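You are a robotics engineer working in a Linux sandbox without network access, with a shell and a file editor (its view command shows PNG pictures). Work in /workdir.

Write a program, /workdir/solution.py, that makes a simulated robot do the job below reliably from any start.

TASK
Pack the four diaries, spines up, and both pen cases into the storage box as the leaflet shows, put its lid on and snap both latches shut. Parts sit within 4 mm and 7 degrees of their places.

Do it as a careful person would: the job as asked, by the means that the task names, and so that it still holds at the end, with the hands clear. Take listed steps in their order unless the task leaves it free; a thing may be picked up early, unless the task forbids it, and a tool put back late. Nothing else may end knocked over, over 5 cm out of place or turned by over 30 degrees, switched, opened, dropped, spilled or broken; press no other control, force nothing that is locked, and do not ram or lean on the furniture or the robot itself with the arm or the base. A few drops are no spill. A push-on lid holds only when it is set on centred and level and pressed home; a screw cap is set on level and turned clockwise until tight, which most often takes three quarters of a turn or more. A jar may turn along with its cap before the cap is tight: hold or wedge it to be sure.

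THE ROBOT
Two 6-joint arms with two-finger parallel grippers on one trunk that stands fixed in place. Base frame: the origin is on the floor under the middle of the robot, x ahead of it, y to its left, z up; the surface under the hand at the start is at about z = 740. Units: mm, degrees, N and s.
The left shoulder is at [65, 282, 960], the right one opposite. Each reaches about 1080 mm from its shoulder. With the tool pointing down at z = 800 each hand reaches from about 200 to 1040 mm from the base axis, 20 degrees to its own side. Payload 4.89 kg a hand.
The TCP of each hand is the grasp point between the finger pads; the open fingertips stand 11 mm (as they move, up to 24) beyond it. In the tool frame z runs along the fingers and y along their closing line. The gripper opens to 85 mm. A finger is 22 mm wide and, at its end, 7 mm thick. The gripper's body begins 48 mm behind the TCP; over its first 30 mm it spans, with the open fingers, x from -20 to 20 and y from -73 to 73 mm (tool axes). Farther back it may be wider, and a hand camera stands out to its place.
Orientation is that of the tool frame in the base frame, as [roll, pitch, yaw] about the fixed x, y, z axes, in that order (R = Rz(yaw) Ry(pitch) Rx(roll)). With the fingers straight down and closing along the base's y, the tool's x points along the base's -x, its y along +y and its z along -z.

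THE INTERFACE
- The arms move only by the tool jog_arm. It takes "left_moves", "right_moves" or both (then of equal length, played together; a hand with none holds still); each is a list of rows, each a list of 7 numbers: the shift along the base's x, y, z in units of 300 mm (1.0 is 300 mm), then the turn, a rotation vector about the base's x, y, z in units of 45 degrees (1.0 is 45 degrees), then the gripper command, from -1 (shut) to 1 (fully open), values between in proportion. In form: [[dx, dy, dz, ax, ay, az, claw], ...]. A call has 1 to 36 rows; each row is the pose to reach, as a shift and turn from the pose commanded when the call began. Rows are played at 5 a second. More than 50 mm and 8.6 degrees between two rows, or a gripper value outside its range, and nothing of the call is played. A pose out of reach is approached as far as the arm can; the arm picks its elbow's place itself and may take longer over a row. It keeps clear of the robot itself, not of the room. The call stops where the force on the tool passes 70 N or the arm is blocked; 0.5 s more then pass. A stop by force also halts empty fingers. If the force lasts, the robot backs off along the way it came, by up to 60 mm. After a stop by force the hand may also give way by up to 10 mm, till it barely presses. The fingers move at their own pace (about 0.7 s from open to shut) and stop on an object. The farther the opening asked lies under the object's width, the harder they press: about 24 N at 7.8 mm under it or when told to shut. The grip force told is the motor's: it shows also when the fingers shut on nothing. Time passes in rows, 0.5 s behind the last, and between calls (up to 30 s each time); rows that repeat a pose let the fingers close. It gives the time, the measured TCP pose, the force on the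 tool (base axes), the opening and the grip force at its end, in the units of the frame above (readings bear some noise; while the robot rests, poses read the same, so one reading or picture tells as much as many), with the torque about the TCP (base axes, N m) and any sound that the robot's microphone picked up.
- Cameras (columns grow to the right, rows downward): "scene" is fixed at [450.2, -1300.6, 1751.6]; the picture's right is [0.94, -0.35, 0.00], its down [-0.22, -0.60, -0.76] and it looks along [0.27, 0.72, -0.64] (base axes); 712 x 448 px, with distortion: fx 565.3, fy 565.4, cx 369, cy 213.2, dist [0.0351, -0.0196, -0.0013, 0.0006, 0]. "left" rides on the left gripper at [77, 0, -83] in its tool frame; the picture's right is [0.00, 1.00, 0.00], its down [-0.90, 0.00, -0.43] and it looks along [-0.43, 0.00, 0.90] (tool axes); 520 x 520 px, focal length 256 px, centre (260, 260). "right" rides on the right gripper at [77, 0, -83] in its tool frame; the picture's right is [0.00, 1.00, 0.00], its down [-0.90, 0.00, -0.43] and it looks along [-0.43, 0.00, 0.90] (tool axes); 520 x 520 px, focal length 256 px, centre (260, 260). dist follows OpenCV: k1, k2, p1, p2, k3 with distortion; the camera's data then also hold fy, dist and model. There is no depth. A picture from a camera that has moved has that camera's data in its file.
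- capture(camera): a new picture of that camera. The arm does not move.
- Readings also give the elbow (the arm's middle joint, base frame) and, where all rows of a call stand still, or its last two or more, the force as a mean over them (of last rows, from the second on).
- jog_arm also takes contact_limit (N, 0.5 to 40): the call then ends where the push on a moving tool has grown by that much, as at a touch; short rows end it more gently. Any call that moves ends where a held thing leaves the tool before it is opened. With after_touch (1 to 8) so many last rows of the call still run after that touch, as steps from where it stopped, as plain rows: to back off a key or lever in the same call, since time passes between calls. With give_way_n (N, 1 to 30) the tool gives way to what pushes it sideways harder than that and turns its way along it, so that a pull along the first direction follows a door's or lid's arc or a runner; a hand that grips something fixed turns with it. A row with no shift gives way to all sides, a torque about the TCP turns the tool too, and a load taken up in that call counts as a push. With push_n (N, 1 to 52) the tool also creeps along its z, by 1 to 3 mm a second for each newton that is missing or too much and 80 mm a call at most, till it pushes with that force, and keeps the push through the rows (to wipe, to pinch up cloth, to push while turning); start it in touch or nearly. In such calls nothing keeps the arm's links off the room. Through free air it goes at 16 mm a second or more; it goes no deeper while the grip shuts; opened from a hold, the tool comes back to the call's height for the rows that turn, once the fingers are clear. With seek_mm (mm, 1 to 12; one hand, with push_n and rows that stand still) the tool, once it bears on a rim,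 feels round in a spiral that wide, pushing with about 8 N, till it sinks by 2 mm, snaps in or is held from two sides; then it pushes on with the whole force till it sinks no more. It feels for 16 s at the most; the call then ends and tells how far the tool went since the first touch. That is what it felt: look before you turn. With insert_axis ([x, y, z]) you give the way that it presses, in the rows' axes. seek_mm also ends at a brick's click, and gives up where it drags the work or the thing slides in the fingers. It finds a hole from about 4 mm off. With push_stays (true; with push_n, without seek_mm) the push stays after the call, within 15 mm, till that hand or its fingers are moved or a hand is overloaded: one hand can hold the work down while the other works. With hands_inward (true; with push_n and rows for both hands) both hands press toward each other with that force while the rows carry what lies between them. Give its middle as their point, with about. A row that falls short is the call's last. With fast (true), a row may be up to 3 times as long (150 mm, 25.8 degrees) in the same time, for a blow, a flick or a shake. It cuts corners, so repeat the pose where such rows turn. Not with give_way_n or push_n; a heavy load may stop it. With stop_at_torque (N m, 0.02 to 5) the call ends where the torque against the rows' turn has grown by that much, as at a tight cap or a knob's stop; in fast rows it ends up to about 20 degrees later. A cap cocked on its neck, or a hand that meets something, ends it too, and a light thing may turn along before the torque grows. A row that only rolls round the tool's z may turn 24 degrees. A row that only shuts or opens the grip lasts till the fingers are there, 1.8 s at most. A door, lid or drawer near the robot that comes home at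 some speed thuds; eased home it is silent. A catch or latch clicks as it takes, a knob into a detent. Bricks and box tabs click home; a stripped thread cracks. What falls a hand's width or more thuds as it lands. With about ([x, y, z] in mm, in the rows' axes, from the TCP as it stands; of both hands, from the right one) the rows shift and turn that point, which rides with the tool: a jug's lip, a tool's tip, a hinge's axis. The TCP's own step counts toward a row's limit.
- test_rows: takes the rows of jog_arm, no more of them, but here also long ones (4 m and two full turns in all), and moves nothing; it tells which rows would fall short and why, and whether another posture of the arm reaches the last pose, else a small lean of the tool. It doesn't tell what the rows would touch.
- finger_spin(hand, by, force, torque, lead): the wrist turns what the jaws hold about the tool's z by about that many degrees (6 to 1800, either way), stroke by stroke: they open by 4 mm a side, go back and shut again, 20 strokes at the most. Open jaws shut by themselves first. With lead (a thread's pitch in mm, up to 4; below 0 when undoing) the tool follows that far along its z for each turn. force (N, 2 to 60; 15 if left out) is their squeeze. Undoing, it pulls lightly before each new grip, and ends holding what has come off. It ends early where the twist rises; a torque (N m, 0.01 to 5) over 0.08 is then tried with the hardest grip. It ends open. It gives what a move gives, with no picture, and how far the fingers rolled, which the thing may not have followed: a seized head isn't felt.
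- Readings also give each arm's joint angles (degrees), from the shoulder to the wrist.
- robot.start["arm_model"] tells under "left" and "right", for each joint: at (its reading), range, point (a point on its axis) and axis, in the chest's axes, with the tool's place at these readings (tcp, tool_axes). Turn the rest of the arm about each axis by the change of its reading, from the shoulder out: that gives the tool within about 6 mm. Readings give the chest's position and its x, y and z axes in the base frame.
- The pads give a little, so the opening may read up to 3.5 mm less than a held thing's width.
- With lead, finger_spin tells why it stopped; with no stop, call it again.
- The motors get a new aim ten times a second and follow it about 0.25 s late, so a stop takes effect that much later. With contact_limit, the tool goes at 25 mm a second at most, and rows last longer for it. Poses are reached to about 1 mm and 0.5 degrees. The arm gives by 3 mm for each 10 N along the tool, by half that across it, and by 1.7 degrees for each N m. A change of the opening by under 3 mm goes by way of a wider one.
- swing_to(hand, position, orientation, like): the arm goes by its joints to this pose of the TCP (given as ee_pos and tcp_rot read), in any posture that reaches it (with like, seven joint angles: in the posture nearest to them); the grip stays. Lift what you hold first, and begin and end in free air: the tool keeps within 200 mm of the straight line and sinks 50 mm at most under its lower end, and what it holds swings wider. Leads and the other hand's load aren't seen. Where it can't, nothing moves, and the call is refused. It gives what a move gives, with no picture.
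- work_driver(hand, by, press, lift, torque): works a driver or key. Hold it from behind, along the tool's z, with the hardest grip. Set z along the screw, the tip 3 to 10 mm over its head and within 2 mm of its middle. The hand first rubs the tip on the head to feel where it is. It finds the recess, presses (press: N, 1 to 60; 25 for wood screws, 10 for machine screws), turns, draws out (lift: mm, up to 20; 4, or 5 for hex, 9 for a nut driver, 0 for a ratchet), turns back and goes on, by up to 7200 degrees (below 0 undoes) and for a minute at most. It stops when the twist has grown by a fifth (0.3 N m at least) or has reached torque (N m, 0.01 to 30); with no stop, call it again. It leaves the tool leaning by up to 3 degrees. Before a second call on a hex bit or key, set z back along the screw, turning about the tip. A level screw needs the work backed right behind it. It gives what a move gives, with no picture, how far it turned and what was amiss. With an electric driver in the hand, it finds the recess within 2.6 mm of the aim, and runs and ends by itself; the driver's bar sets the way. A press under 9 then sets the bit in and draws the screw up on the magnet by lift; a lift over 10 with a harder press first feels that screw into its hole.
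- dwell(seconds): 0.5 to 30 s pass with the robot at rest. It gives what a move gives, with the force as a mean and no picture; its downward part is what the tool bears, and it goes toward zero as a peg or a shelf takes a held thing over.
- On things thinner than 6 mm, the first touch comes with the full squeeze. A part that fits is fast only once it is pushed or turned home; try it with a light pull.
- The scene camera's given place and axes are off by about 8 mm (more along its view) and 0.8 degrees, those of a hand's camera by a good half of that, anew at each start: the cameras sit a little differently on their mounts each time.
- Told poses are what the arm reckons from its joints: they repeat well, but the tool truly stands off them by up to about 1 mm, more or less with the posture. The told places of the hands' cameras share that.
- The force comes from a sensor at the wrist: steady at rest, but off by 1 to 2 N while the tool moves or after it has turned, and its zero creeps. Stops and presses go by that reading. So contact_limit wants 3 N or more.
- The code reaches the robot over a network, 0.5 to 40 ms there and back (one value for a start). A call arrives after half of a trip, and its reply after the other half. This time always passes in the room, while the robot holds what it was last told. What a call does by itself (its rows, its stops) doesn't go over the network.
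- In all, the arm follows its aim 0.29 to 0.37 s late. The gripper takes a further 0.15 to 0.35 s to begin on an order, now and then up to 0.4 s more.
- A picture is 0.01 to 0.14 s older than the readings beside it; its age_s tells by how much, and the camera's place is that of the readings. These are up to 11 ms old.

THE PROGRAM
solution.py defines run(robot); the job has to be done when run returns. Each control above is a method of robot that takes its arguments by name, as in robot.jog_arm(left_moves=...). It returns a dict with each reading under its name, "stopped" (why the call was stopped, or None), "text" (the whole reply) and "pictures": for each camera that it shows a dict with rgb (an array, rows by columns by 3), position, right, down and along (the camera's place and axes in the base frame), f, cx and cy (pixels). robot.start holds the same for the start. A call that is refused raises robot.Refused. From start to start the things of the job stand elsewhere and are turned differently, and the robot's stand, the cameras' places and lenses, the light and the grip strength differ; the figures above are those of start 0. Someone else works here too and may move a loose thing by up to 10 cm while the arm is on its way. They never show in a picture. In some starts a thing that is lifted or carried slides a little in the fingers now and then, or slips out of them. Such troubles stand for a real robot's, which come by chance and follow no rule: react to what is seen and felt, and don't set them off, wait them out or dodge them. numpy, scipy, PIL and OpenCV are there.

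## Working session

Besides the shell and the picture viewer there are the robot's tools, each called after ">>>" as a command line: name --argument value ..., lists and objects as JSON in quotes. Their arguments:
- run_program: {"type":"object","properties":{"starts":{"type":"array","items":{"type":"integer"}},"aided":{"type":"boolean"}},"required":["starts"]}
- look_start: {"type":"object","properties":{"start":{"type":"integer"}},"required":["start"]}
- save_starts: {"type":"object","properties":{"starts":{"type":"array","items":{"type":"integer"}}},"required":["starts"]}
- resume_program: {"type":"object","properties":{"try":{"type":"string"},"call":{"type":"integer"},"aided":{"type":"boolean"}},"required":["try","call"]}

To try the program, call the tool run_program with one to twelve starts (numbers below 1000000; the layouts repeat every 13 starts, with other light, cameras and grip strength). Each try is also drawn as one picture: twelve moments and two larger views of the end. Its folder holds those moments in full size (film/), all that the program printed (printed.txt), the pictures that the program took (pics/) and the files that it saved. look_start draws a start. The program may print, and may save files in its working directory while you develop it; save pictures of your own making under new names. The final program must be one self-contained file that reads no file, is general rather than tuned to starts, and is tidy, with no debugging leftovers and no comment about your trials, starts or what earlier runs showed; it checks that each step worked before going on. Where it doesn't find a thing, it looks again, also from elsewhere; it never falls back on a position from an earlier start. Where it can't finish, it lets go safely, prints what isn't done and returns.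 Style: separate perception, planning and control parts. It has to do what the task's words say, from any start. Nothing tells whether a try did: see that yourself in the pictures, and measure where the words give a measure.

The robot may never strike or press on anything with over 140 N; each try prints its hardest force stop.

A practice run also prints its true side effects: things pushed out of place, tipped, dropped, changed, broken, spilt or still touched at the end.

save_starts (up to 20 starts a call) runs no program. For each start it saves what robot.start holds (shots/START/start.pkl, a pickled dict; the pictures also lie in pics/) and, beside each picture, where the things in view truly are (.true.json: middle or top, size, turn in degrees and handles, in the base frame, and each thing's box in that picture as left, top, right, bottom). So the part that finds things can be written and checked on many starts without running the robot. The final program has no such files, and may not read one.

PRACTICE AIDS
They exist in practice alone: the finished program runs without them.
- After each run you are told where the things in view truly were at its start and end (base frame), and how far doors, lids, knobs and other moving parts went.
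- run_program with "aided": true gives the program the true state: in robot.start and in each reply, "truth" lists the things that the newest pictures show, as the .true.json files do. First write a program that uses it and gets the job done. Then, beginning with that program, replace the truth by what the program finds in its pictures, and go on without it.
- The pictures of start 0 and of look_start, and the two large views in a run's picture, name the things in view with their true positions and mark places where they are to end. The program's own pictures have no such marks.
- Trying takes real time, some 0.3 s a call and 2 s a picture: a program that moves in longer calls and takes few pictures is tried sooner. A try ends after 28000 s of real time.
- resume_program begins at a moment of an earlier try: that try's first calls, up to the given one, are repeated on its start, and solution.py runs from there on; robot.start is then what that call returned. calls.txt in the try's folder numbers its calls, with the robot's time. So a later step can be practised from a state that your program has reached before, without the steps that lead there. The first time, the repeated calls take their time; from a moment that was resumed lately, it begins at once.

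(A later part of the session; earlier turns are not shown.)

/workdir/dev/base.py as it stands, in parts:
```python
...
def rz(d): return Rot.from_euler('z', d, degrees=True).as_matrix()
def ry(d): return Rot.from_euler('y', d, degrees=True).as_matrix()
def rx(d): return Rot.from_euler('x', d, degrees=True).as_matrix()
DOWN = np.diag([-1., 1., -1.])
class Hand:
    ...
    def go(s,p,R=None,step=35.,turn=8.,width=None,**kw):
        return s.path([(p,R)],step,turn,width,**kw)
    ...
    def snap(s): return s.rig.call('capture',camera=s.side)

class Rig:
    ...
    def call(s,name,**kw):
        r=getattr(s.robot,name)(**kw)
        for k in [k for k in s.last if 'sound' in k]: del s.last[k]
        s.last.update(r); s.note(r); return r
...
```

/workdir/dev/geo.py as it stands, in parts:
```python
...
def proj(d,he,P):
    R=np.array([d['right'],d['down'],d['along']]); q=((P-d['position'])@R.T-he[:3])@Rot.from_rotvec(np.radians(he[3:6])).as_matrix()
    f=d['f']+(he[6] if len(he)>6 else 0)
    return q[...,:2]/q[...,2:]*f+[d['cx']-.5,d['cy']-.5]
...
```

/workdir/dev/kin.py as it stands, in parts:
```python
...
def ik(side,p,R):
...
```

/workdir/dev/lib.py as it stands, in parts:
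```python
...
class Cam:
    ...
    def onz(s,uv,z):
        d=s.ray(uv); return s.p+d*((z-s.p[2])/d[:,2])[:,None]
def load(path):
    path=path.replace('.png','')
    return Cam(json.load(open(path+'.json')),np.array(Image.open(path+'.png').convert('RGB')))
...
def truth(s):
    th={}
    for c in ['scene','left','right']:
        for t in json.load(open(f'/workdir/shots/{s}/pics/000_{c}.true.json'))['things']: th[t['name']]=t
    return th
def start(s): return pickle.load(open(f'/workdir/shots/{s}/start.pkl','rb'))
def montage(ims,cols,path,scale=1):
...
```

>>> run_program --starts '[2]' --aided true

```text
start 2: the program ran to its end; ended at 106 s after 96 calls; force stops 0; side effects: none; picture: runs/007_start2/film.png
truly, at the start (base frame, mm): ribbed storage box middle [773.0, -190.0, 822.0], turned -90.0 degrees; blue diary middle [773.0, 102.0, 812.0], turned 173.0 degrees; pink diary middle [921.0, 84.0, 812.0], turned 173.0 degrees; purple diary middle [721.0, 108.0, 812.0], turned 173.0 degrees; white diary middle [869.0, 91.0, 812.0], turned 173.0 degrees; green pen case middle [821.0, 96.0, 810.0], turned 173.0 degrees; yellow pen case middle [673.0, 114.0, 810.0], turned 173.0 degrees; handled box lid middle [909.0, -576.0, 760.0], turned -155.0 degrees; right ribbed box latch middle [775.0, -375.0, 876.0], turned to 120.0 degrees (shut 0.0, open 120.0); left ribbed box latch middle [772.0, -5.0, 876.0], turned to 120.0 degrees (shut 0.0, open 120.0); book rack middle [800.0, 99.0, 762.0], turned -7.0 degrees
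truly, at the end (base frame, mm): ribbed storage box middle [773.0, -167.0, 822.0], turned -90.0 degrees; blue diary middle [773.0, 115.0, 812.0], turned 174.0 degrees; pink diary middle [921.0, 84.0, 812.0], turned 173.0 degrees; purple diary middle [773.0, -201.0, 806.0], turned 91.0 degrees; white diary middle [869.0, 91.0, 812.0], turned 173.0 degrees; green pen case middle [822.0, 112.0, 810.0], turned 173.0 degrees; yellow pen case middle [673.0, 114.0, 810.0], turned 173.0 degrees; handled box lid middle [773.0, -167.0, 912.0], turned -89.0 degrees; right ribbed box latch middle [774.0, -354.0, 885.0], turned to 89.9 degrees (shut 0.0, open 120.0); left ribbed box latch middle [772.0, 19.0, 877.0], turned to 115.5 degrees (shut 0.0, open 120.0); packing leaflet middle [1098.0, -111.0, 873.0], turned -91.0 degrees
truly, parts that move: right ribbed box latch turns from 0 (shut) to 120 (open) degrees: 120 at the start, 89.9 to 120 on the way, 89.9 at the end; left ribbed box latch turns from 0 (shut) to 120 (open) degrees: 120 at the start, 115.5 to 120 on the way, 115.5 at the end
0 None
a80 right t 81.2 p [ 774.  -397.7  907. ] rot [-179.5, 54.9, -89.0] F [ 0.2  0.2 -0.3] T [0.0, 0.02, 0.01] w 0.0 g 28.6 stop None {}
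a70 right t 83.3 p [ 775.1 -397.4  911.4] rot [-179.5, 54.9, -89.0] F [ 0.  -0.2  0.2] T [-0.02, 0.0, 0.01] w 0.0 g 28.4 stop None {}
a60 right t 85.4 p [ 774.2 -395.8  915.3] rot [-179.5, 54.9, -89.0] F [ 0.1 -0.2  0.3] T [-0.01, 0.0, 0.01] w 0.0 g 28.6 stop None {}
l60 right t 85.4 p [ 774.2 -395.8  915.3] rot [-179.5, 54.9, -89.0] F [ 0.1 -0.2  0.3] T [-0.01, 0.0, 0.01] w 0.0 g 28.6 stop None {}
    right ribbed box latch [774.0, -354.0, 885.0] None None 89.9
    ribbed storage box [773.0, -167.0, 822.0] -90.0 0 None
    right ribbed box latch [774.0, -354.0, 885.0] None None 89.9
a50 right t 92.5 p [ 774.5 -393.7  919.1] rot [-179.5, 54.9, -89.0] F [0.1 0.  0.1] T [0.0, 0.02, 0.0] w 0.0 g 29.2 stop None {}
a40 right t 94.6 p [ 773.9 -392.3  923. ] rot [-179.5, 54.9, -89.0] F [0.  0.  0.2] T [-0.02, 0.0, 0.0] w 0.0 g 29.1 stop None {}
a30 right t 96.7 p [ 774.8 -388.7  924.8] rot [-179.5, 54.9, -89.0] F [0.1 0.1 0. ] T [-0.02, 0.0, 0.01] w 0.0 g 29.0 stop None {}
l30 right t 96.7 p [ 774.8 -388.7  924.8] rot [-179.5, 54.9, -89.0] F [0.1 0.1 0. ] T [-0.02, 0.0, 0.01] w 0.0 g 29.0 stop None {}
    right ribbed box latch [774.0, -354.0, 885.0] None None 89.9
    ribbed storage box [773.0, -167.0, 822.0] -90.0 0 None
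a20 right t 98.8 p [ 774.4 -385.5  928. ] rot [-179.5, 54.9, -89.0] F [-0.2  0.1 -0.1] T [0.03, 0.0, -0.02] w 0.0 g 28.4 stop None {}
a10 right t 101.0 p [ 774.6 -381.   929.7] rot [-179.5, 54.9, -89.0] F [-0.2  0.  -0.3] T [0.05, -0.01, -0.02] w 0.0 g 29.1 stop None {}
a0 right t 103.1 p [ 774.  -377.3  931.5] rot [-179.5, 54.9, -89.0] F [-0.1 -0.1 -0.2] T [0.02, -0.02, -0.01] w 0.0 g 29.3 stop None {}
l0 right t 103.1 p [ 774.  -377.3  931.5] rot [-179.5, 54.9, -89.0] F [-0.1 -0.1 -0.2] T [0.02, -0.02, -0.01] w 0.0 g 29.3 stop None {}
    right ribbed box latch [774.0, -354.0, 885.0] None None 89.9
    ribbed storage box [773.0, -167.0, 822.0] -90.0 0 None
a-10 right t 105.2 p [ 774.6 -373.7  930.5] rot [-179.5, 54.9, -89.0] F [-0.4  0.   0.4] T [-0.05, -0.02, -0.05] w 0.0 g 29.1 stop None {}
end right t 106.2 p [ 774.3 -403.1  951. ] rot [-179.5, 54.9, -89.0] F [-0.4  0.8  0.2] T [-0.06, -0.03, -0.05] w 0.0 g 28.9 stop None {}
    right ribbed box latch [774.0, -354.0, 885.0] None None 89.9
    ribbed storage box [773.0, -167.0, 822.0] -90.0 0 None
    handled box lid [773.0, -167.0, 912.0] -89.0 0 None
```

```bash
cd /workdir; cat runs/007_start2/printed.txt | sed 's/rot \[[^]]*\]//' | cut -c1-150; cd dev; python3 - <<'E'
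from lib import *
import glob
f=sorted(glob.glob('/workdir/runs/007_start2/pics/*right.png'))[5:]
montage(f[:9],3,'/tmp/m.png',.8)
E
```

```text
prepurple diary right t 4.0 p [715.3  64.1 924.5]  F [-0.1  2.9 -1.2] T [-0.35, -0.08, 0.03] w 41.7 g 0.0 stop None {}
down right t 6.6 p [715.7  61.6 875.6]  F [0.  0.3 0.3] T [-0.03, 0.0, 0.0] w 41.7 g 0.2 stop None {}
grip right t 10.0 p [715.6  61.8 876. ]  F [-0.2  0.7 -0.1] T [-0.06, 0.05, 0.02] w 27.9 g 35.8 stop None {}
lift right t 12.3 p [715.5  62.  885.2]  F [-0.1  0.3 -3.8] T [-0.2, 0.02, -0.01] w 27.9 g 36.3 stop None {}
heldpurple diary right t 17.1 p [ 710.2   47.  1050.1]  F [ 0.1  0.1 -4. ] T [-0.21, 0.05, -0.03] w 27.9 g 35.8 stop None {}
    purple diary [716.0, 93.0, 986.0] 173.0 0 None
    book rack [800.0, 99.0, 762.0] -7.0 0 None
overpurple diary right t 22.6 p [ 727.4 -224.8  924.3]  F [ 1.  -2.8 -2.2] T [0.34, 0.37, -0.04] w 27.9 g 35.5 stop None {}
    purple diary [771.0, -224.0, 858.0] 91.0 3 None
in right t 25.3 p [ 728.3 -224.2  876.6]  F [ 0.2 -0.5 -4. ] T [0.05, 0.22, -0.01] w 27.9 g 36.2 stop None {}
seat right t 27.1 p [ 728.5 -224.5  874.5]  F [ 0.2  0.5 -3.6] T [-0.07, 0.1, 0.0] w 27.9 g 35.6 stop stopped in row 7 (right hand): the force on the 
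    purple diary [773.0, -224.0, 809.0] 91.0 2 None
open right t 28.4 p [ 728.7 -224.6  874.6]  F [-0.2  0.3 -0.2] T [-0.03, -0.05, -0.02] w 33.6 g 0.1 stop None {}
afterpurple diary right t 31.7 p [ 728.3 -224.9 1044.7]  F [-0.1  0.1 -0.6] T [0.01, -0.02, -0.01] w 33.6 g 0.0 stop None {}
    purple diary [773.0, -224.0, 806.0] 91.0 0 None
    ribbed storage box [773.0, -190.0, 822.0] -90.0 0 None
lid right t 38.7 p [ 908.6 -576.   782.9]  F [ 0.1 -0.1  0.3] T [0.03, 0.02, 0.0] w 45.6 g 0.1 stop None {}
g right t 41.4 p [ 908.7 -575.9  782.9]  F [-0.1  0.1  0. ] T [-0.04, -0.16, -0.02] w 20.7 g 35.9 stop None {}
heldlid right t 44.1 p [ 908.8 -575.9  812.7]  F [ 0.  -0.2 -1.6] T [0.04, 0.02, -0.02] w 20.7 g 35.5 stop None {}
overlid right t 51.7 p [ 773.1 -190.5  966.3]  F [-0.5  2.6 -2.3] T [-0.32, -0.1, 0.02] w 20.7 g 36.2 stop None {}
    handled box lid [773.0, -190.0, 930.0] -89.0 0 None
lidon right t 55.4 p [ 773.3 -190.2  947.7]  F [-0.5 -0.1  0.1] T [-0.15, -0.17, -0.04] w 20.7 g 35.7 stop stopped in row 16 (right hand): the force o
    handled box lid [773.0, -190.0, 912.0] -89.0 0 None
    ribbed storage box [773.0, -190.0, 822.0] -90.0 0 None
lidon right t 61.4 p [ 822.8 -190.5 1130.1]  F [ 0.5 -2.8  0.6] T [0.33, 0.11, -0.04] w 85.2 g 0.1 stop None {}
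    handled box lid [773.0, -190.0, 912.0] -89.0 0 None
under right t 68.2 p [ 774.6 -394.   880.2]  F [-0.3 -3.8 -0.9] T [-0.22, -0.07, 0.04] w 0.0 g 25.5 stop None {}
a130 right t 70.5 p [ 774.5 -390.8  886.7]  F [-0.5 -4.6 -0.3] T [-0.05, -0.04, -0.03] w 0.0 g 26.2 stop None {}
a120 right t 72.7 p [ 774.3 -393.   889.7]  F [ 0.4  0.5 -0.2] T [-0.01, 0.05, 0.04] w 0.0 g 28.8 stop None {}
l120 right t 72.7 p [ 774.3 -393.   889.7]  F [ 0.4  0.5 -0.2] T [-0.01, 0.05, 0.04] w 0.0 g 28.8 stop None {}
    right ribbed box latch [774.0, -354.0, 885.0] None None 89.9
    ribbed storage box [773.0, -167.0, 822.0] -90.0 0 None
a110 right t 74.8 p [ 774.2 -397.5  893.5]  F [0.  0.3 0. ] T [-0.03, 0.01, 0.0] w 0.0 g 29.1 stop None {}
a100 right t 76.9 p [ 774.  -399.5  898.4]  F [-0.3  0.1  0.1] T [-0.03, -0.03, -0.02] w 0.0 g 28.8 stop None {}
a90 right t 79.0 p [ 774.8 -397.3  902.7]  F [-0.2 -0.2  0.1] T [0.01, -0.01, -0.02] w 0.0 g 28.9 stop None {}
l90 right t 79.0 p [ 774.8 -397.3  902.7]  F [-0.2 -0.2  0.1] T [0.01, -0.01, -0.02] w 0.0 g 28.9 stop None {}
    right ribbed box latch [774.0, -354.0, 885.0] None None 89.9
    ribbed storage box [773.0, -167.0, 822.0] -90.0 0 None
a80 right t 81.2 p [ 774.  -397.7  907. ]  F [ 0.2  0.2 -0.3] T [0.0, 0.02, 0.01] w 0.0 g 28.6 stop None {}
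a70 right t 83.3 p [ 775.1 -397.4  911.4]  F [ 0.  -0.2  0.2] T [-0.02, 0.0, 0.01] w 0.0 g 28.4 stop None {}
a60 right t 85.4 p [ 774.2 -395.8  915.3]  F [ 0.1 -0.2  0.3] T [-0.01, 0.0, 0.01] w 0.0 g 28.6 stop None {}
l60 right t 85.4 p [ 774.2 -395.8  915.3]  F [ 0.1 -0.2  0.3] T [-0.01, 0.0, 0.01] w 0.0 g 28.6 stop None {}
    right ribbed box latch [774.0, -354.0, 885.0] None None 89.9
    ribbed storage box [773.0, -167.0, 822.0] -90.0 0 None
    right ribbed box latch [774.0, -354.0, 885.0] None None 89.9
a50 right t 92.5 p [ 774.5 -393.7  919.1]  F [0.1 0.  0.1] T [0.0, 0.02, 0.0] w 0.0 g 29.2 stop None {}
a40 right t 94.6 p [ 773.9 -392.3  923. ]  F [0.  0.  0.2] T [-0.02, 0.0, 0.0] w 0.0 g 29.1 stop None {}
a30 right t 96.7 p [ 774.8 -388.7  924.8]  F [0.1 0.1 0. ] T [-0.02, 0.0, 0.01] w 0.0 g 29.0 stop None {}
l30 right t 96.7 p [ 774.8 -388.7  924.8]  F [0.1 0.1 0. ] T [-0.02, 0.0, 0.01] w 0.0 g 29.0 stop None {}
    right ribbed box latch [774.0, -354.0, 885.0] None None 89.9
    ribbed storage box [773.0, -167.0, 822.0] -90.0 0 None
a20 right t 98.8 p [ 774.4 -385.5  928. ]  F [-0.2  0.1 -0.1] T [0.03, 0.0, -0.02] w 0.0 g 28.4 stop None {}
a10 right t 101.0 p [ 774.6 -381.   929.7]  F [-0.2  0.  -0.3] T [0.05, -0.01, -0.02] w 0.0 g 29.1 stop None {}
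a0 right t 103.1 p [ 774.  -377.3  931.5]  F [-0.1 -0.1 -0.2] T [0.02, -0.02, -0.01] w 0.0 g 29.3 stop None {}
l0 right t 103.1 p [ 774.  -377.3  931.5]  F [-0.1 -0.1 -0.2] T [0.02, -0.02, -0.01] w 0.0 g 29.3 stop None {}
    right ribbed box latch [774.0, -354.0, 885.0] None None 89.9
    ribbed storage box [773.0, -167.0, 822.0] -90.0 0 None
a-10 right t 105.2 p [ 774.6 -373.7  930.5]  F [-0.4  0.   0.4] T [-0.05, -0.02, -0.05] w 0.0 g 29.1 stop None {}
end right t 106.2 p [ 774.3 -403.1  951. ]  F [-0.4  0.8  0.2] T [-0.06, -0.03, -0.05] w 0.0 g 28.9 stop None {}
    right ribbed box latch [774.0, -354.0, 885.0] None None 89.9
    ribbed storage box [773.0, -167.0, 822.0] -90.0 0 None
    handled box lid [773.0, -167.0, 912.0] -89.0 0 None
```

View /tmp/m.png

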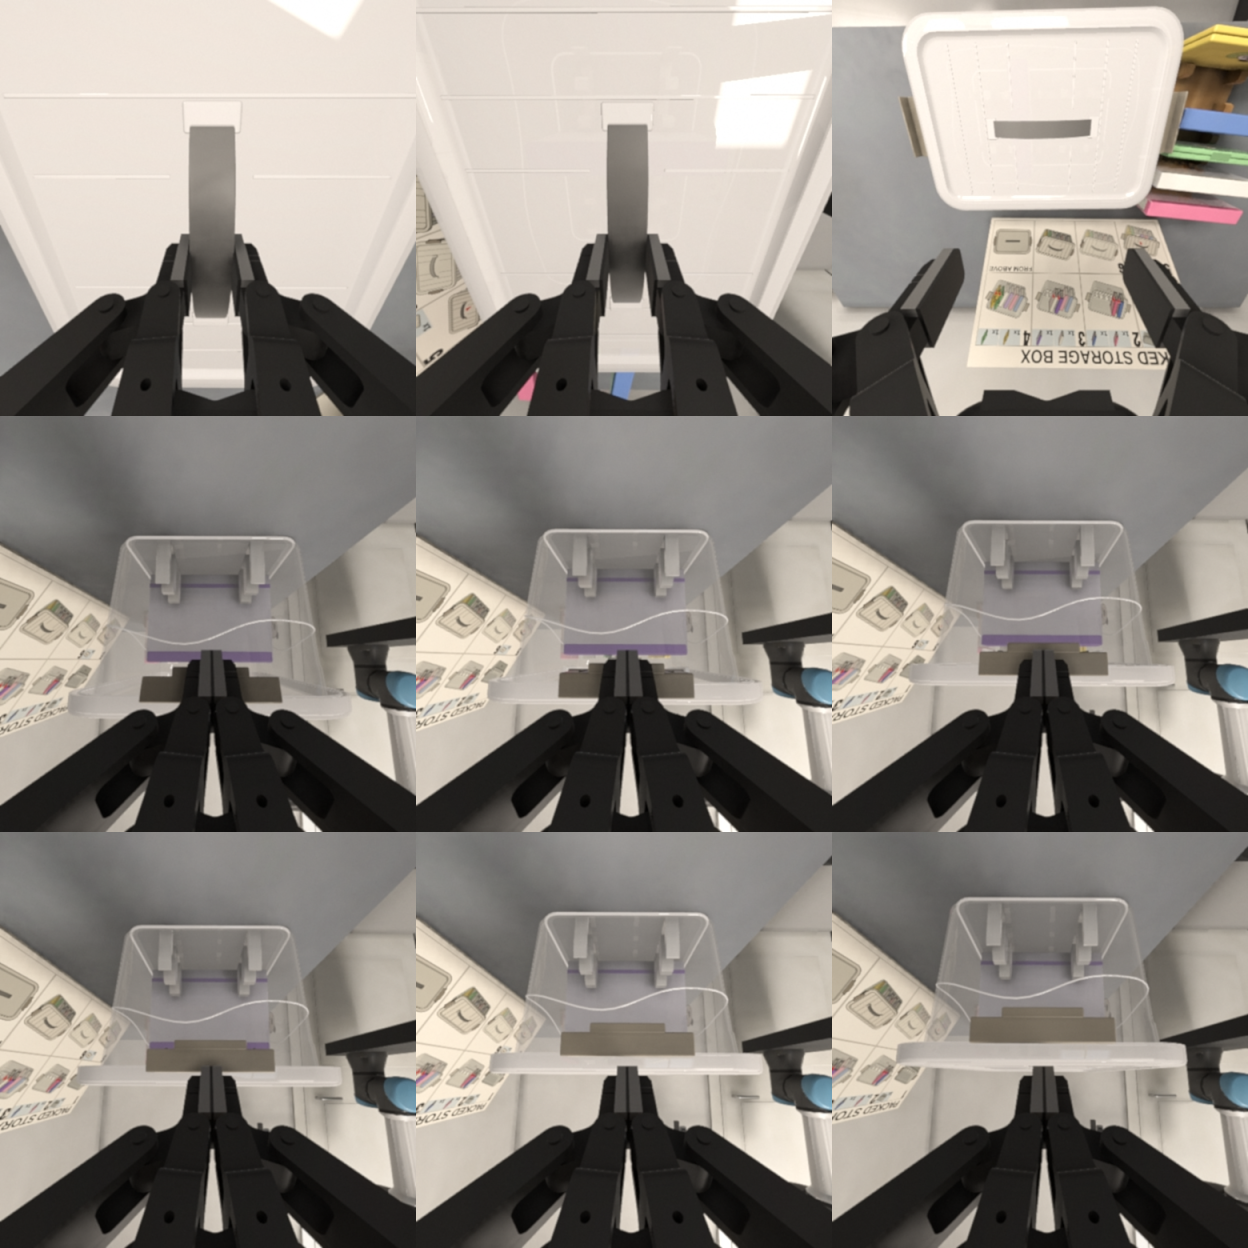

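```bash
cd /workdir/dev; grep -n " 61\.\| 59\." ../runs/007_start2/calls.txt; cat > e4.py <<'E'
def run(robot):
    g=Rig(robot); r=g.Rr; l=g.L
    def tr(*names):
        g.call('capture',camera='scene')
        print('   ',[(k[:9],t['centre'],t.get('now')) for n in names for k,t in g.truth.items() if n in k])
    def sh(h,tag): print(tag,h.p,h.F,g.last['stopped'] and 'STOP',[x for x in g.last['text'].split('\n') if 'click' in x or 'sound' in x or 'heard' in x],[k for k in g.last if 'hear' in k or 'sound' in k])
    B=np.array([773,-190.5,0.]); by=-89.6
    W=lambda *v:B+rz(by)@np.array(v,float)
    Rl=rz(by)@ry(55)@rz(180)@DOWN
    tip=lambda x,z:W(x,0,z)-24*Rl[:,2]+11*Rl[:,0]
    r.go(tip(230,1000),Rl,width=0); r.go(tip(220,860),step=20); r.go(tip(215,850)); r.go(tip(180,850),step=5); sh(r,'under')
    for z in(865,880,895,903):
        r.go(tip(180,z),step=4); sh(r,z); tr('right ribbed','storage')
    for x in(178,176,174,172,170,168):
        r.go(tip(x,903),step=1); sh(r,x); tr('right ribbed','storage')
    r.go(tip(200,903)); r.snap(); r.go(tip(200,1000)); tr('right ribbed','storage','lid'); r.go([600,-400,1100],DOWN)
    by+=180
    Rl=rz(by)@rx(-42)@rz(180)@DOWN
    Rl=rz(by)@rx(42)@rz(180)@DOWN if Rl[0,2]<0 else Rl
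    tip=lambda x,v,z:W(x,v,z)-24*Rl[:,2]+11*Rl[:,0]
    l.go(tip(215,60,1000),Rl,width=0); l.go(tip(215,60,850),step=20); l.go(tip(184,28,845),step=5); sh(l,'under'); tr('left ribbed','storage')
    for z in(865,880,895,900):
        l.go(tip(181,28,z),step=4); sh(l,z); tr('left ribbed','storage')
E
cat base.py e4.py | sed '/by+=180/,$d' > ../solution.py
```

```text
43:43 61.4 s jog_arm
44:44 61.4 s capture
45:45 61.4 s capture
```

>>> resume_program --try "007_start2" --call 43 --aided true

```text
start 2: the program ran to its end; ended at 88 s after 29 calls; force stops 0; side effects: none; picture: runs/008_start2/film.png
truly, at the start (base frame, mm): ribbed storage box middle [773.0, -190.0, 822.0], turned -90.0 degrees; blue diary middle [773.0, 102.0, 812.0], turned 173.0 degrees; pink diary middle [921.0, 84.0, 812.0], turned 173.0 degrees; purple diary middle [721.0, 108.0, 812.0], turned 173.0 degrees; white diary middle [869.0, 91.0, 812.0], turned 173.0 degrees; green pen case middle [821.0, 96.0, 810.0], turned 173.0 degrees; yellow pen case middle [673.0, 114.0, 810.0], turned 173.0 degrees; handled box lid middle [909.0, -576.0, 760.0], turned -155.0 degrees; right ribbed box latch middle [775.0, -375.0, 876.0], turned to 120.0 degrees (shut 0.0, open 120.0); left ribbed box latch middle [772.0, -5.0, 876.0], turned to 120.0 degrees (shut 0.0, open 120.0); book rack middle [800.0, 99.0, 762.0], turned -7.0 degrees
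truly, at the end (base frame, mm): ribbed storage box middle [773.0, -186.0, 822.0], turned -90.0 degrees; blue diary middle [773.0, 102.0, 812.0], turned 173.0 degrees; pink diary middle [921.0, 84.0, 812.0], turned 173.0 degrees; purple diary middle [773.0, -219.0, 806.0], turned 90.0 degrees; white diary middle [869.0, 91.0, 812.0], turned 173.0 degrees; green pen case middle [821.0, 96.0, 810.0], turned 173.0 degrees; yellow pen case middle [673.0, 114.0, 810.0], turned 173.0 degrees; handled box lid middle [773.0, -186.0, 912.0], turned -90.0 degrees; right ribbed box latch middle [774.0, -355.0, 902.0], turned to -0.0 degrees (shut 0.0, open 120.0)
truly, parts that move: right ribbed box latch turns from 0 (shut) to 120 (open) degrees: 120 at the start, -0 to 120 on the way, -0 at the end; left ribbed box latch turns from 0 (shut) to 120 (open) degrees: 120 at the start, 120 to 120 on the way, 120 at the end
under [ 773.7 -396.4  854.5] [0.2 0.5 1.5] None [] []
865 [ 774.6 -396.8  869.6] [-0.3  0.7  0.8] None [] []
    [('right rib', [774.0, -373.0, 883.0], 95.2), ('ribbed st', [773.0, -186.0, 822.0], None)]
880 [ 774.8 -396.5  885.1] [0.3 1.3 1.3] None [] []
    [('right rib', [774.0, -371.0, 893.0], 62.4), ('ribbed st', [773.0, -186.0, 822.0], None)]
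895 [ 774.  -396.4  899.7] [-0.1  1.2  1.1] None [] []
    [('right rib', [774.0, -365.0, 899.0], 35.6), ('ribbed st', [773.0, -186.0, 822.0], None)]
903 [ 774.5 -395.8  907.9] [0.  1.1 1.1] None [] []
    [('right rib', [774.0, -361.0, 901.0], 20.0), ('ribbed st', [773.0, -186.0, 822.0], None)]
178 [ 774.3 -395.   907.8] [0.1 1.  1.2] None [] []
    [('right rib', [774.0, -360.0, 901.0], 18.9), ('ribbed st', [773.0, -186.0, 822.0], None)]
176 [ 775.1 -392.7  907.9] [0.3 0.5 1.4] None [] []
    [('right rib', [774.0, -359.0, 901.0], 15.7), ('ribbed st', [773.0, -186.0, 822.0], None)]
174 [ 773.8 -390.6  907.7] [0.1 0.7 1.2] None ['heard: click'] ['heard']
    [('right rib', [774.0, -355.0, 902.0], -0.0), ('ribbed st', [773.0, -186.0, 822.0], None)]
172 [ 774.4 -388.3  907.8] [-0.1  0.8  0.8] None [] ['heard']
    [('right rib', [774.0, -355.0, 902.0], -0.0), ('ribbed st', [773.0, -186.0, 822.0], None)]
170 [ 774.4 -386.1  907.7] [-0.2  0.3  0.9] None [] ['heard']
    [('right rib', [774.0, -355.0, 902.0], -0.0), ('ribbed st', [773.0, -186.0, 822.0], None)]
168 [ 774.1 -385.   908. ] [-0.1  0.7  1. ] None [] ['heard']
    [('right rib', [774.0, -355.0, 902.0], -0.0), ('ribbed st', [773.0, -186.0, 822.0], None)]
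    [('right rib', [774.0, -355.0, 902.0], -0.0), ('ribbed st', [773.0, -186.0, 822.0], None), ('handled b', [773.0, -186.0, 912.0], None)]
```

>>> save_starts --starts '[13,19,25,32,45,103]'

```text
shots/13: start.pkl, pics/000_scene.true.json, pics/000_right.true.json, pics/000_left.true.json
shots/19: start.pkl, pics/000_scene.true.json, pics/000_right.true.json, pics/000_left.true.json
shots/25: start.pkl, pics/000_scene.true.json, pics/000_right.true.json, pics/000_left.true.json
shots/32: start.pkl, pics/000_scene.true.json, pics/000_right.true.json, pics/000_left.true.json
shots/45: start.pkl, pics/000_scene.true.json, pics/000_right.true.json, pics/000_left.true.json
shots/103: start.pkl, pics/000_scene.true.json, pics/000_right.true.json, pics/000_left.true.json
```

```bash
cd /workdir/dev; python3 - <<'E'
from kin import *
for s in (0,13,6,19,32,45,12,25,103):
    T=truth(s); d=start(s); print(s,[(T[n]['centre'],T[n]['yaw']) for n in('ribbed storage box','pink diary','handled box lid')],d['left_ee_pos'],d['pictures']['left']['f'],d['pictures']['scene']['position'])
for s in (1,3,4,6,10,19,32,45):
    t=truth(s)['pink diary']; out=[]
    for tilt in(0,2,4):
      for ml,mo in((0,0),(30,15),(45,30)):
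        b=max((round(ik('left',np.array([*t['centre'][:2],873])+rz(t['yaw'])@[0,o,0],rz(t['yaw'])@ry(tilt)@rx(-l)@rz(90)@DOWN)[1]),l,o) for l in range(-ml,ml+1,5) for o in(-mo,0,mo)); out.append(b)
    print(s,out)
E
```

```text
0 [([856.0, -67.0, 822.0], -8.0), ([927.0, 245.0, 812.0], -168.0), ([903.0, -564.0, 760.0], -108.0)] [545.9, 303.7, 1067.5] 256.4 [  450.2 -1300.6  1751.6]
13 [([856.0, -67.0, 822.0], -8.0), ([927.0, 245.0, 812.0], -168.0), ([903.0, -564.0, 760.0], -108.0)] [504.9, 347.2, 1135.3] 256.4 [ 422.4  370.8 1799.8]
6 [([826.0, -146.0, 822.0], 100.0), ([970.0, 177.0, 812.0], 171.0), ([829.0, -572.0, 760.0], -176.0)] [519.7, 210.1, 1101.6] 256.4 [  652.4 -1003.6  1524.5]
19 [([826.0, -146.0, 822.0], 100.0), ([970.0, 177.0, 812.0], 171.0), ([829.0, -572.0, 760.0], -176.0)] [579.0, 334.5, 1088.2] 256.4 [ 567.7 -298.9 1941. ]
32 [([826.0, -146.0, 822.0], 100.0), ([970.0, 177.0, 812.0], 171.0), ([829.0, -572.0, 760.0], -176.0)] [544.9, 340.9, 1110.4] 256.4 [ 327.8  343.6 1726.5]
45 [([826.0, -146.0, 822.0], 100.0), ([970.0, 177.0, 812.0], 171.0), ([829.0, -572.0, 760.0], -176.0)] [654.1, 290.2, 1056.2] 256.4 [ 591.5 -994.3 1522.1]
12 [([852.0, -243.0, 822.0], -168.0), ([906.0, 123.0, 812.0], -176.0), ([802.0, -606.0, 760.0], 177.0)] [533.4, 172.7, 1099.1] 256.4 [ 721.6  485.2 1573.1]
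25 [([852.0, -243.0, 822.0], -168.0), ([906.0, 123.0, 812.0], -176.0), ([802.0, -606.0, 760.0], 177.0)] [536.0, 162.8, 1136.2] 256.4 [ 412.8  421.4 2033.7]
103 [([852.0, -243.0, 822.0], -168.0), ([906.0, 123.0, 812.0], -176.0), ([802.0, -606.0, 760.0], 177.0)] [579.5, 233.0, 1076.2] 256.4 [ 649.5  427.4 1646.2]
1 [(-37, 0, 0), (-3, -30, -15), (8, -45, -30), (-29, 0, 0), (4, -30, -15), (14, -45, -30), (-20, 0, 0), (12, -30, -15), (21, -45, -30)]
3 [(-48, 0, 0), (21, -30, -15), (49, -45, -30), (-40, 0, 0), (27, -30, -15), (54, -45, -30), (-32, 0, 0), (34, -30, -15), (59, -45, -30)]
4 [(-36, 0, 0), (22, -30, -15), (45, -45, -30), (-28, 0, 0), (29, -30, -15), (51, -45, -30), (-20, 0, 0), (36, -30, -15), (56, -45, -30)]
6 [(-30, 0, 0), (-21, -30, 15), (-19, -40, 30), (-21, 0, 0), (-13, -30, 15), (-12, -35, 30), (-12, 0, 0), (-5, -25, 15), (-4, -35, 30)]
10 [(-35, 0, 0), (-29, -30, 15), (-28, -30, 30), (-26, 0, 0), (-21, -25, 15), (-20, -30, 30), (-17, 0, 0), (-13, -20, 15), (-12, -30, 30)]
19 [(-30, 0, 0), (-21, -30, 15), (-19, -40, 30), (-21, 0, 0), (-13, -30, 15), (-12, -35, 30), (-12, 0, 0), (-5, -25, 15), (-4, -35, 30)]
32 [(-30, 0, 0), (-21, -30, 15), (-19, -40, 30), (-21, 0, 0), (-13, -30, 15), (-12, -35, 30), (-12, 0, 0), (-5, -25, 15), (-4, -35, 30)]
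45 [(-30, 0, 0), (-21, -30, 15), (-19, -40, 30), (-21, 0, 0), (-13, -30, 15), (-12, -35, 30), (-12, 0, 0), (-5, -25, 15), (-4, -35, 30)]
```

```bash
cd /workdir/dev; python3 - <<'E'
from lib import *
import glob
L=lambda f:np.array(Image.open(f).convert('RGB'))
f7=sorted(glob.glob('/workdir/runs/007_start2/pics/*right.png')); f5=sorted(glob.glob('/workdir/runs/005_start2/pics/*right.png')); s5=sorted(glob.glob('/workdir/runs/005_start2/pics/*scene.png'))
a=L('/workdir/runs/003_start3/pics/008_right.png')[::-1,::-1]
R=lambda i:cv2.resize(i,(500,400),interpolation=cv2.INTER_CUBIC)
br=lambda i,k:np.clip(i*k,0,255).astype(np.uint8)
montage([R(L(f7[13])[90:250,160:360]),R(L(f5[-1])[60:300,0:300]),R(br(L(s5[-1])[100:260,300:500],1.6)),R(br(a[195:255,185:260],1.4)),R(br(a[250:330,150:250],1.4)),R(br(a[195:255,310:385],1.4))],3,'/tmp/m.png')
E
```

```text
(no output)
```

View /tmp/m.png

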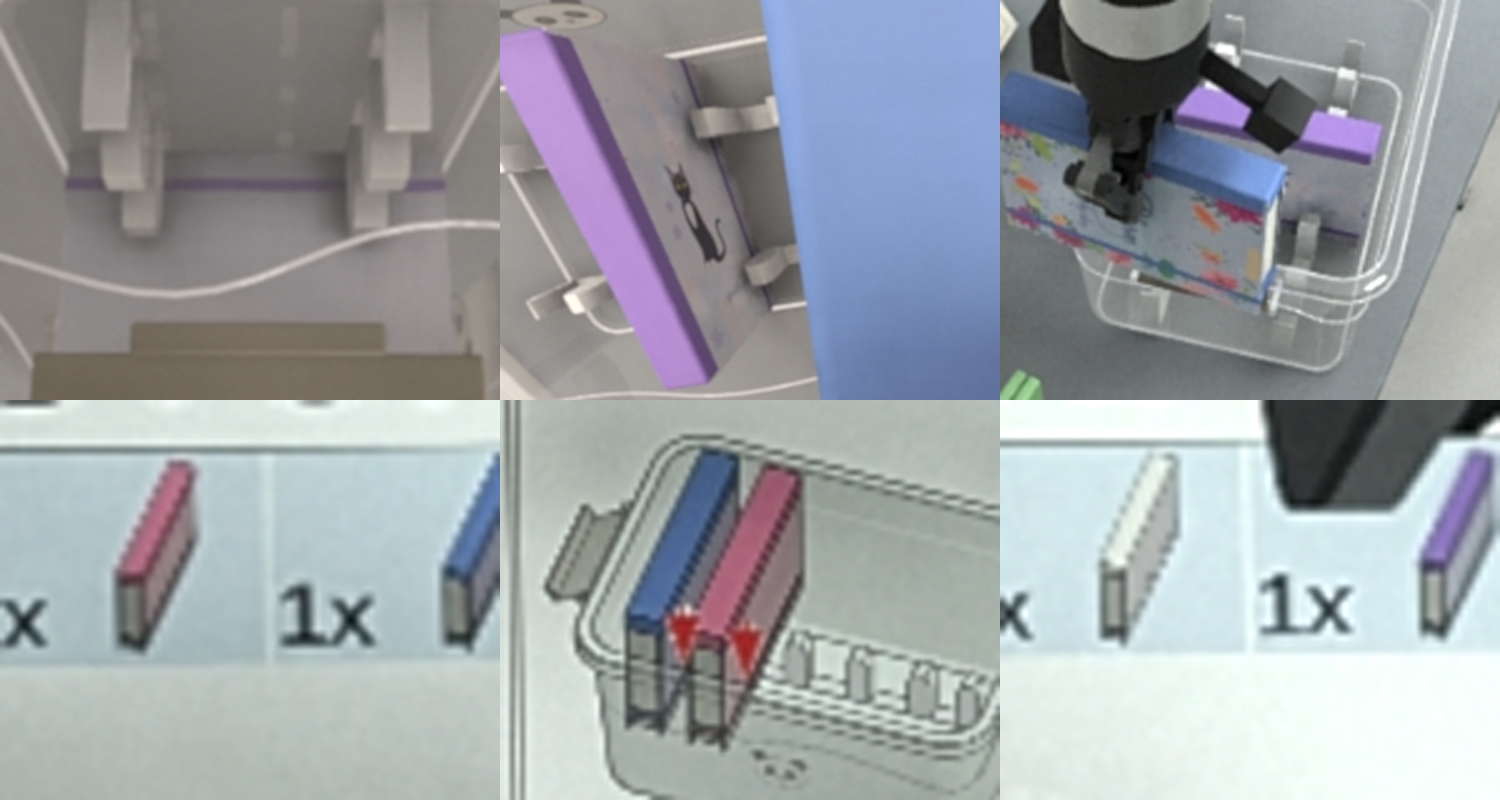

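```bash
mkdir -p /workdir/dev/src; cd /workdir/dev; cat > src/a_head.py <<'E'
"""Packs four diaries and two pen cases into the storage box, puts the lid on and latches it.

Perception fits outlines of the known things to the hand cameras' pictures, planning chooses
grasps and paths within the arms' reach, and control carries them out and checks each step.
Lengths are in mm and angles in degrees; a pose is a 4 x 4 matrix in the base frame.
"""
import itertools
import math
from dataclasses import dataclass, field, replace

import cv2
import numpy as np
from scipy.ndimage import gaussian_filter, gaussian_filter1d, map_coordinates
from scipy.optimize import least_squares
from scipy.spatial.transform import Rotation

# ======================================================================================
# The things of the job
# ======================================================================================

TABLE = 740.0


@dataclass(frozen=True)
class Thing:
    """Something to carry. Its frame lies in the middle of its underside, with z up.

    For a diary, x runs from the front cover to the back and y along the spine; for the lid,
    y runs along the handle. So the fingers always close along x.
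    """
    name: str
    size: tuple
    grip: float                 # width between the fingers
    weight: float               # N
    hue: float | None = None    # of the top face; None for white
    slot: float = 0.0           # place along the box's x


DIARY, PEN_CASE = (28.0, 170.0, 124.0), (18.0, 170.0, 120.0)

# The leaflet's steps 2 to 4, two parts to a step, the one at the box's end first. The box's x
# runs from the wide slots to the narrow ones, and the diaries' backs face that way.
PARTS = (
    Thing("blue diary", DIARY, 28.0, 3.9, 217.0, -110.0),
    Thing("pink diary", DIARY, 28.0, 3.9, 338.0, -62.0),
    Thing("purple diary", DIARY, 28.0, 3.9, 272.0, -14.0),
    Thing("white diary", DIARY, 28.0, 3.9, None, 34.0),
    Thing("yellow pen case", PEN_CASE, 18.0, 1.4, 49.0, 115.0),
    Thing("green pen case", PEN_CASE, 18.0, 1.4, 118.0, 77.0),
)
LID = Thing("lid", (246.0, 332.0, 17.0), 20.0, 1.7)

# Heights above the table, or above the lid's underside for its handle.
RACK_FLOOR, RACK_PEGS = 10.0, 44.0
BOX_FLOOR, BOX_RIBS, BOX_RIM, LID_SEAT = 4.0, 50.0, 165.3, 152.0
HANDLE_FOOT, HANDLE_TOP, HANDLE_REACH = 17.0, 39.0, 63.0

# The box's three beads as rounded rectangles: half length, half width, radius, height.
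FOOT_BEAD = (132.5, 90.6, 18.4, 2.0)
FLANGE_BEAD = (159.5, 116.8, 37.0, 151.5)
TOP_BEAD = (149.6, 106.4, 29.2, 163.8)
RIBS, RIB_ROW = (-86.0, -38.0, 10.0, 58.0, 96.0), 48.0

HINGE = (169.5, 144.3)          # a latch's hinge: distance from the box's middle, height
LATCH_HALF = 42.0


class Trouble(Exception):
    """A step did not work out; the message says what was seen or felt."""


# ======================================================================================
# Geometry
# ======================================================================================

DOWN = np.diag([-1.0, 1.0, -1.0, 1.0])
inv = np.linalg.inv


def frame(x=0.0, y=0.0, z=0.0, roll=0.0, tilt=0.0, yaw=0.0):
    """Poses from shifts and turns about the fixed x, y and z; the arguments broadcast."""
    values = np.stack(np.broadcast_arrays(x, y, z, roll, tilt, yaw), axis=-1).astype(float)
    flat = values.reshape(-1, 6)
    poses = np.tile(np.eye(4), (len(flat), 1, 1))
    poses[:, :3, :3] = Rotation.from_euler("xyz", flat[:, 3:], degrees=True).as_matrix()
    poses[:, :3, 3] = flat[:, :3]
    return poses.reshape(values.shape[:-1] + (4, 4))


def transform(poses, points):
    return np.asarray(points) @ np.swapaxes(poses[..., :3, :3], -1, -2) + poses[..., None, :3, 3]


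def combinations(*axes):
    """All combinations of the given values, one array for each argument."""
    return np.array(list(itertools.product(*axes)), float).T


def heading(pose):
    return math.degrees(math.atan2(pose[1, 0], pose[0, 0]))


def slant(pose):
    return math.degrees(math.acos(np.clip(pose[2, 2], -1.0, 1.0)))


def apart(a, b):
    """Distance and angle between two poses."""
    turn = Rotation.from_matrix(b[:3, :3] @ a[:3, :3].T)
    return np.linalg.norm(b[:3, 3] - a[:3, 3]), math.degrees(turn.magnitude())


def close(a, b, distance, angle):
    shift, turn = apart(a, b)
    return shift <= distance and turn <= angle


def facing(pose, other):
    """The pose or its half turn, whichever points its x more like the other's."""
    return pose if pose[:3, 0] @ other[:3, 0] >= 0 else pose @ frame(yaw=180)


def blend(a, b, step, turn, long_way=False):
    """Poses after a up to b, turning about the vertical either way round and tipping the rest."""
    _, _, sine, cosine = Rotation.from_matrix(b[:3, :3] @ a[:3, :3].T).as_quat()
    spin = (math.degrees(2 * math.atan2(sine, cosine)) + 180) % 360 - 180
    rest = Rotation.from_matrix((frame(yaw=-spin) @ b)[:3, :3] @ a[:3, :3].T).as_rotvec()
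    if long_way:
        spin -= math.copysign(360, spin)
    shift = b[:3, 3] - a[:3, 3]
    angle = math.hypot(spin, math.degrees(np.linalg.norm(rest)))
    count = max(1, math.ceil(np.linalg.norm(shift) / step), math.ceil(angle / turn))
    share = np.arange(1, count + 1) / count
    poses = frame(yaw=spin * share)
    poses[:, :3, :3] @= Rotation.from_rotvec(share[:, None] * rest).as_matrix() @ a[:3, :3]
    poses[:, :3, 3] = a[:3, 3] + share[:, None] * shift
    return poses


def densify(poses, step, turn):
    """Close-set poses along a chain of poses, without the first."""
    return np.concatenate([blend(a, b, step, turn) for a, b in itertools.pairwise(poses)])

E
cat > src/c_arm.py <<'E'

# ======================================================================================
# Planning: the arms and what is in their way
# ======================================================================================

SIDES = {"left": 1.0, "right": -1.0}
UPPER_ARM, FOREARM, WRIST_ASIDE, WRIST_AHEAD, WRIST_TO_TCP = 425.0, 392.0, 134.0, 100.0, 242.1
FINGERTIP = 24.0                # beyond the TCP, with the fingers nearly shut
ROOM_LEFT = 600.0               # the arms stay on this side of the left shoulder's column


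def arm_root(side):
    return np.array([60.0, 420.0 * SIDES[side], 960.0])


@dataclass
class Posture:
    slack: np.ndarray           # mm left till the arm is stretched; below 0 if out of range
    spin: np.ndarray            # the last joint's angle
    links: np.ndarray           # points in the wrist and the forearm


def posture(side, tools):
    """The arm's posture, elbow up, for each of the tool poses."""
    sign, root, axis = SIDES[side], arm_root(side), tools[..., :3, 2]
    wrist = tools[..., :3, 3] - WRIST_TO_TCP * axis - root
    radius = np.maximum(np.hypot(wrist[..., 0], wrist[..., 1]), WRIST_ASIDE)
    bearing = np.arctan2(wrist[..., 1], wrist[..., 0]) + sign * np.arcsin(WRIST_ASIDE / radius)
    ahead = np.stack([np.cos(bearing), np.sin(bearing), 0 * bearing], axis=-1)
    aside = np.stack([-np.sin(bearing), np.cos(bearing), 0 * bearing], axis=-1)
    link = np.cross(axis, aside)
    squareness = np.linalg.norm(link, axis=-1)
    link /= np.maximum(squareness, 1e-9)[..., None]
    knuckle = wrist - WRIST_AHEAD * link
    out, up = np.vecdot(knuckle, ahead), knuckle[..., 2]
    span = np.hypot(out, up)
    bend = np.arccos(np.clip((span**2 - UPPER_ARM**2 - FOREARM**2) / (2 * UPPER_ARM * FOREARM),
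                             -1, 1))
    lift = np.arctan2(out, up) - np.arctan2(FOREARM * np.sin(bend),
                                            UPPER_ARM + FOREARM * np.cos(bend))
    nod = np.degrees(lift + bend - np.arctan2(-link[..., 2], np.vecdot(link, ahead)))
    spin = sign * np.degrees(np.arctan2(-np.vecdot(tools[..., :3, 1], link),
                                        -np.vecdot(tools[..., :3, 0], link)))
    in_range = ((np.abs(spin) < 170) & (nod > -60) & (nod < 265) & (np.degrees(bend) < 150)
                & (squareness > 0.35))
    vertical = np.array([0.0, 0.0, 1.0])
    end = out[..., None] * ahead + up[..., None] * vertical
    elbow = UPPER_ARM * (np.sin(lift)[..., None] * ahead + np.cos(lift)[..., None] * vertical)
    links = np.stack([wrist, knuckle, end, 0.7 * end + 0.3 * elbow], axis=-2) + root
    slack = UPPER_ARM + FOREARM - span
    return Posture(np.where(in_range, slack, np.minimum(slack, -50.0)), spin, links)


def gripper_balls(opening):
    """Balls (x, y, z, radius in the tool frame) that fill the gripper at this opening."""
    pad = opening / 2
    tip = math.sqrt(57.5**2 - (pad - 5.7)**2) - 33.0
    inner, outer = np.array([pad + 7.5, tip - 44.5]), np.array([pad + 25.5, tip - 51.0])
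    pivot = np.array([30.6, -83.5])
    span = np.linalg.norm(outer - pivot)
    swing = (math.atan2(*(outer - pivot)[::-1])
             - math.acos((31.7**2 + span**2 - 47.7**2) / (2 * 31.7 * span)))
    crank = pivot + 31.7 * np.array([math.cos(swing), math.sin(swing)])
    quarter = [(7.5, pad + 3.7, tip - back, 3.7) for back in (3.7, 13, 23, 33)]
    quarter += [(4.0, pad + 9.5, tip - back, 4.0) for back in (13, 22, 31)]
    quarter += [(13.5, *point, 6.0) for point in np.linspace(inner, (13.2, -77.5), 3)]
    quarter += [(7.5, *(outer + share * (crank - outer)), 6.0)
                for share in (0, 0.1, 0.2, 0.3, 0.45, 0.7, 1)]
    fingers = [(sx * x, sy * y, z, r) for x, y, z, r in quarter for sx in (1, -1) for sy in (1, -1)]
    body = [(0, 18, -85, 22), (0, -18, -85, 22), (0, 0, -112, 38), (0, 0, -145, 40),
            (0, 0, -190, 44), (86, 0, -98, 23), (-43, 0, -82, 19), (-43, 0, -104, 19)]
    return np.array(fingers + body, float)

E
cat > g4.py <<'E'
exec(open('src/a_head.py').read()+open('src/c_arm.py').read())
import geo,lib,kin
ims=[]
for tag,w,T in(('grip85',85,frame(500,-100,960,yaw=90)@DOWN),('grip30',30,frame(500,-100,960,yaw=90)@DOWN),('gripside',0,frame(500,-100,940)@DOWN)):
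    d=geo.D[tag]; b=gripper_balls(w); P=transform(T,b[:,:3]); he=np.array([3,0,0,0,0,0.]); u=geo.proj(d,he,P); dep=(P-d['position'])@d['along']
    im=cv2.resize(np.clip(d['rgb'][:340].astype(int)+40,0,255).astype(np.uint8),None,fx=1.5,fy=1.5)
    for (x,y),r in zip(u,b[:,3]*256/dep): cv2.circle(im,(int(x*1.5),int(y*1.5)),int(r*1.5),(255,0,0))
    ims.append(im[:,130:650])
lib.montage(ims,3,'/tmp/m.png')
T=frame(800,-100,900,20,10,50)@DOWN; print(posture('right',T),kin.ik('right',T[:3,3],T[:3,:3]))
print(lib.load('/workdir/shots/3/pics/000_scene').onz([[103,330],[106,440]],0), lib.load('/workdir/shots/0/pics/000_left').onz([[369,100],[351,225]],0))
for s,uv in((6,[230,212]),(7,[230,243]),(8,[200,274]),(9,[250,202]),(10,[210,256]),(11,[200,246])): print(s,lib.load(f'/workdir/shots/{s}/pics/000_scene').onz([uv],0))
E
python3 g4.py
```

```text
Posture(slack=array(15.58), spin=np.float64(-38.950870227495045), links=array([[ 888.82, -122.96, 1124.04],
       [ 796.74, -140.8 , 1158.72],
       [ 822.22, -272.35, 1158.72],
       [ 706.9 , -294.69, 1153.22]])) (array([ 10.96,  64.89,   0.  ,  22.43,  67.03,  80.63, -38.95]), 15.579015722066742)
[[727.85 592.66   0.  ]
 [357.76 593.83   0.  ]] [[339.35 724.31   0.  ]
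 [838.09 730.72   0.  ]]
6 [[227.15 702.41   0.  ]]
7 [[352.26 737.65   0.  ]]
8 [[426.19 750.28   0.  ]]
9 [[292.53 678.48   0.  ]]
10 [[371.87 574.43   0.  ]]
11 [[379.08 693.73   0.  ]]
```

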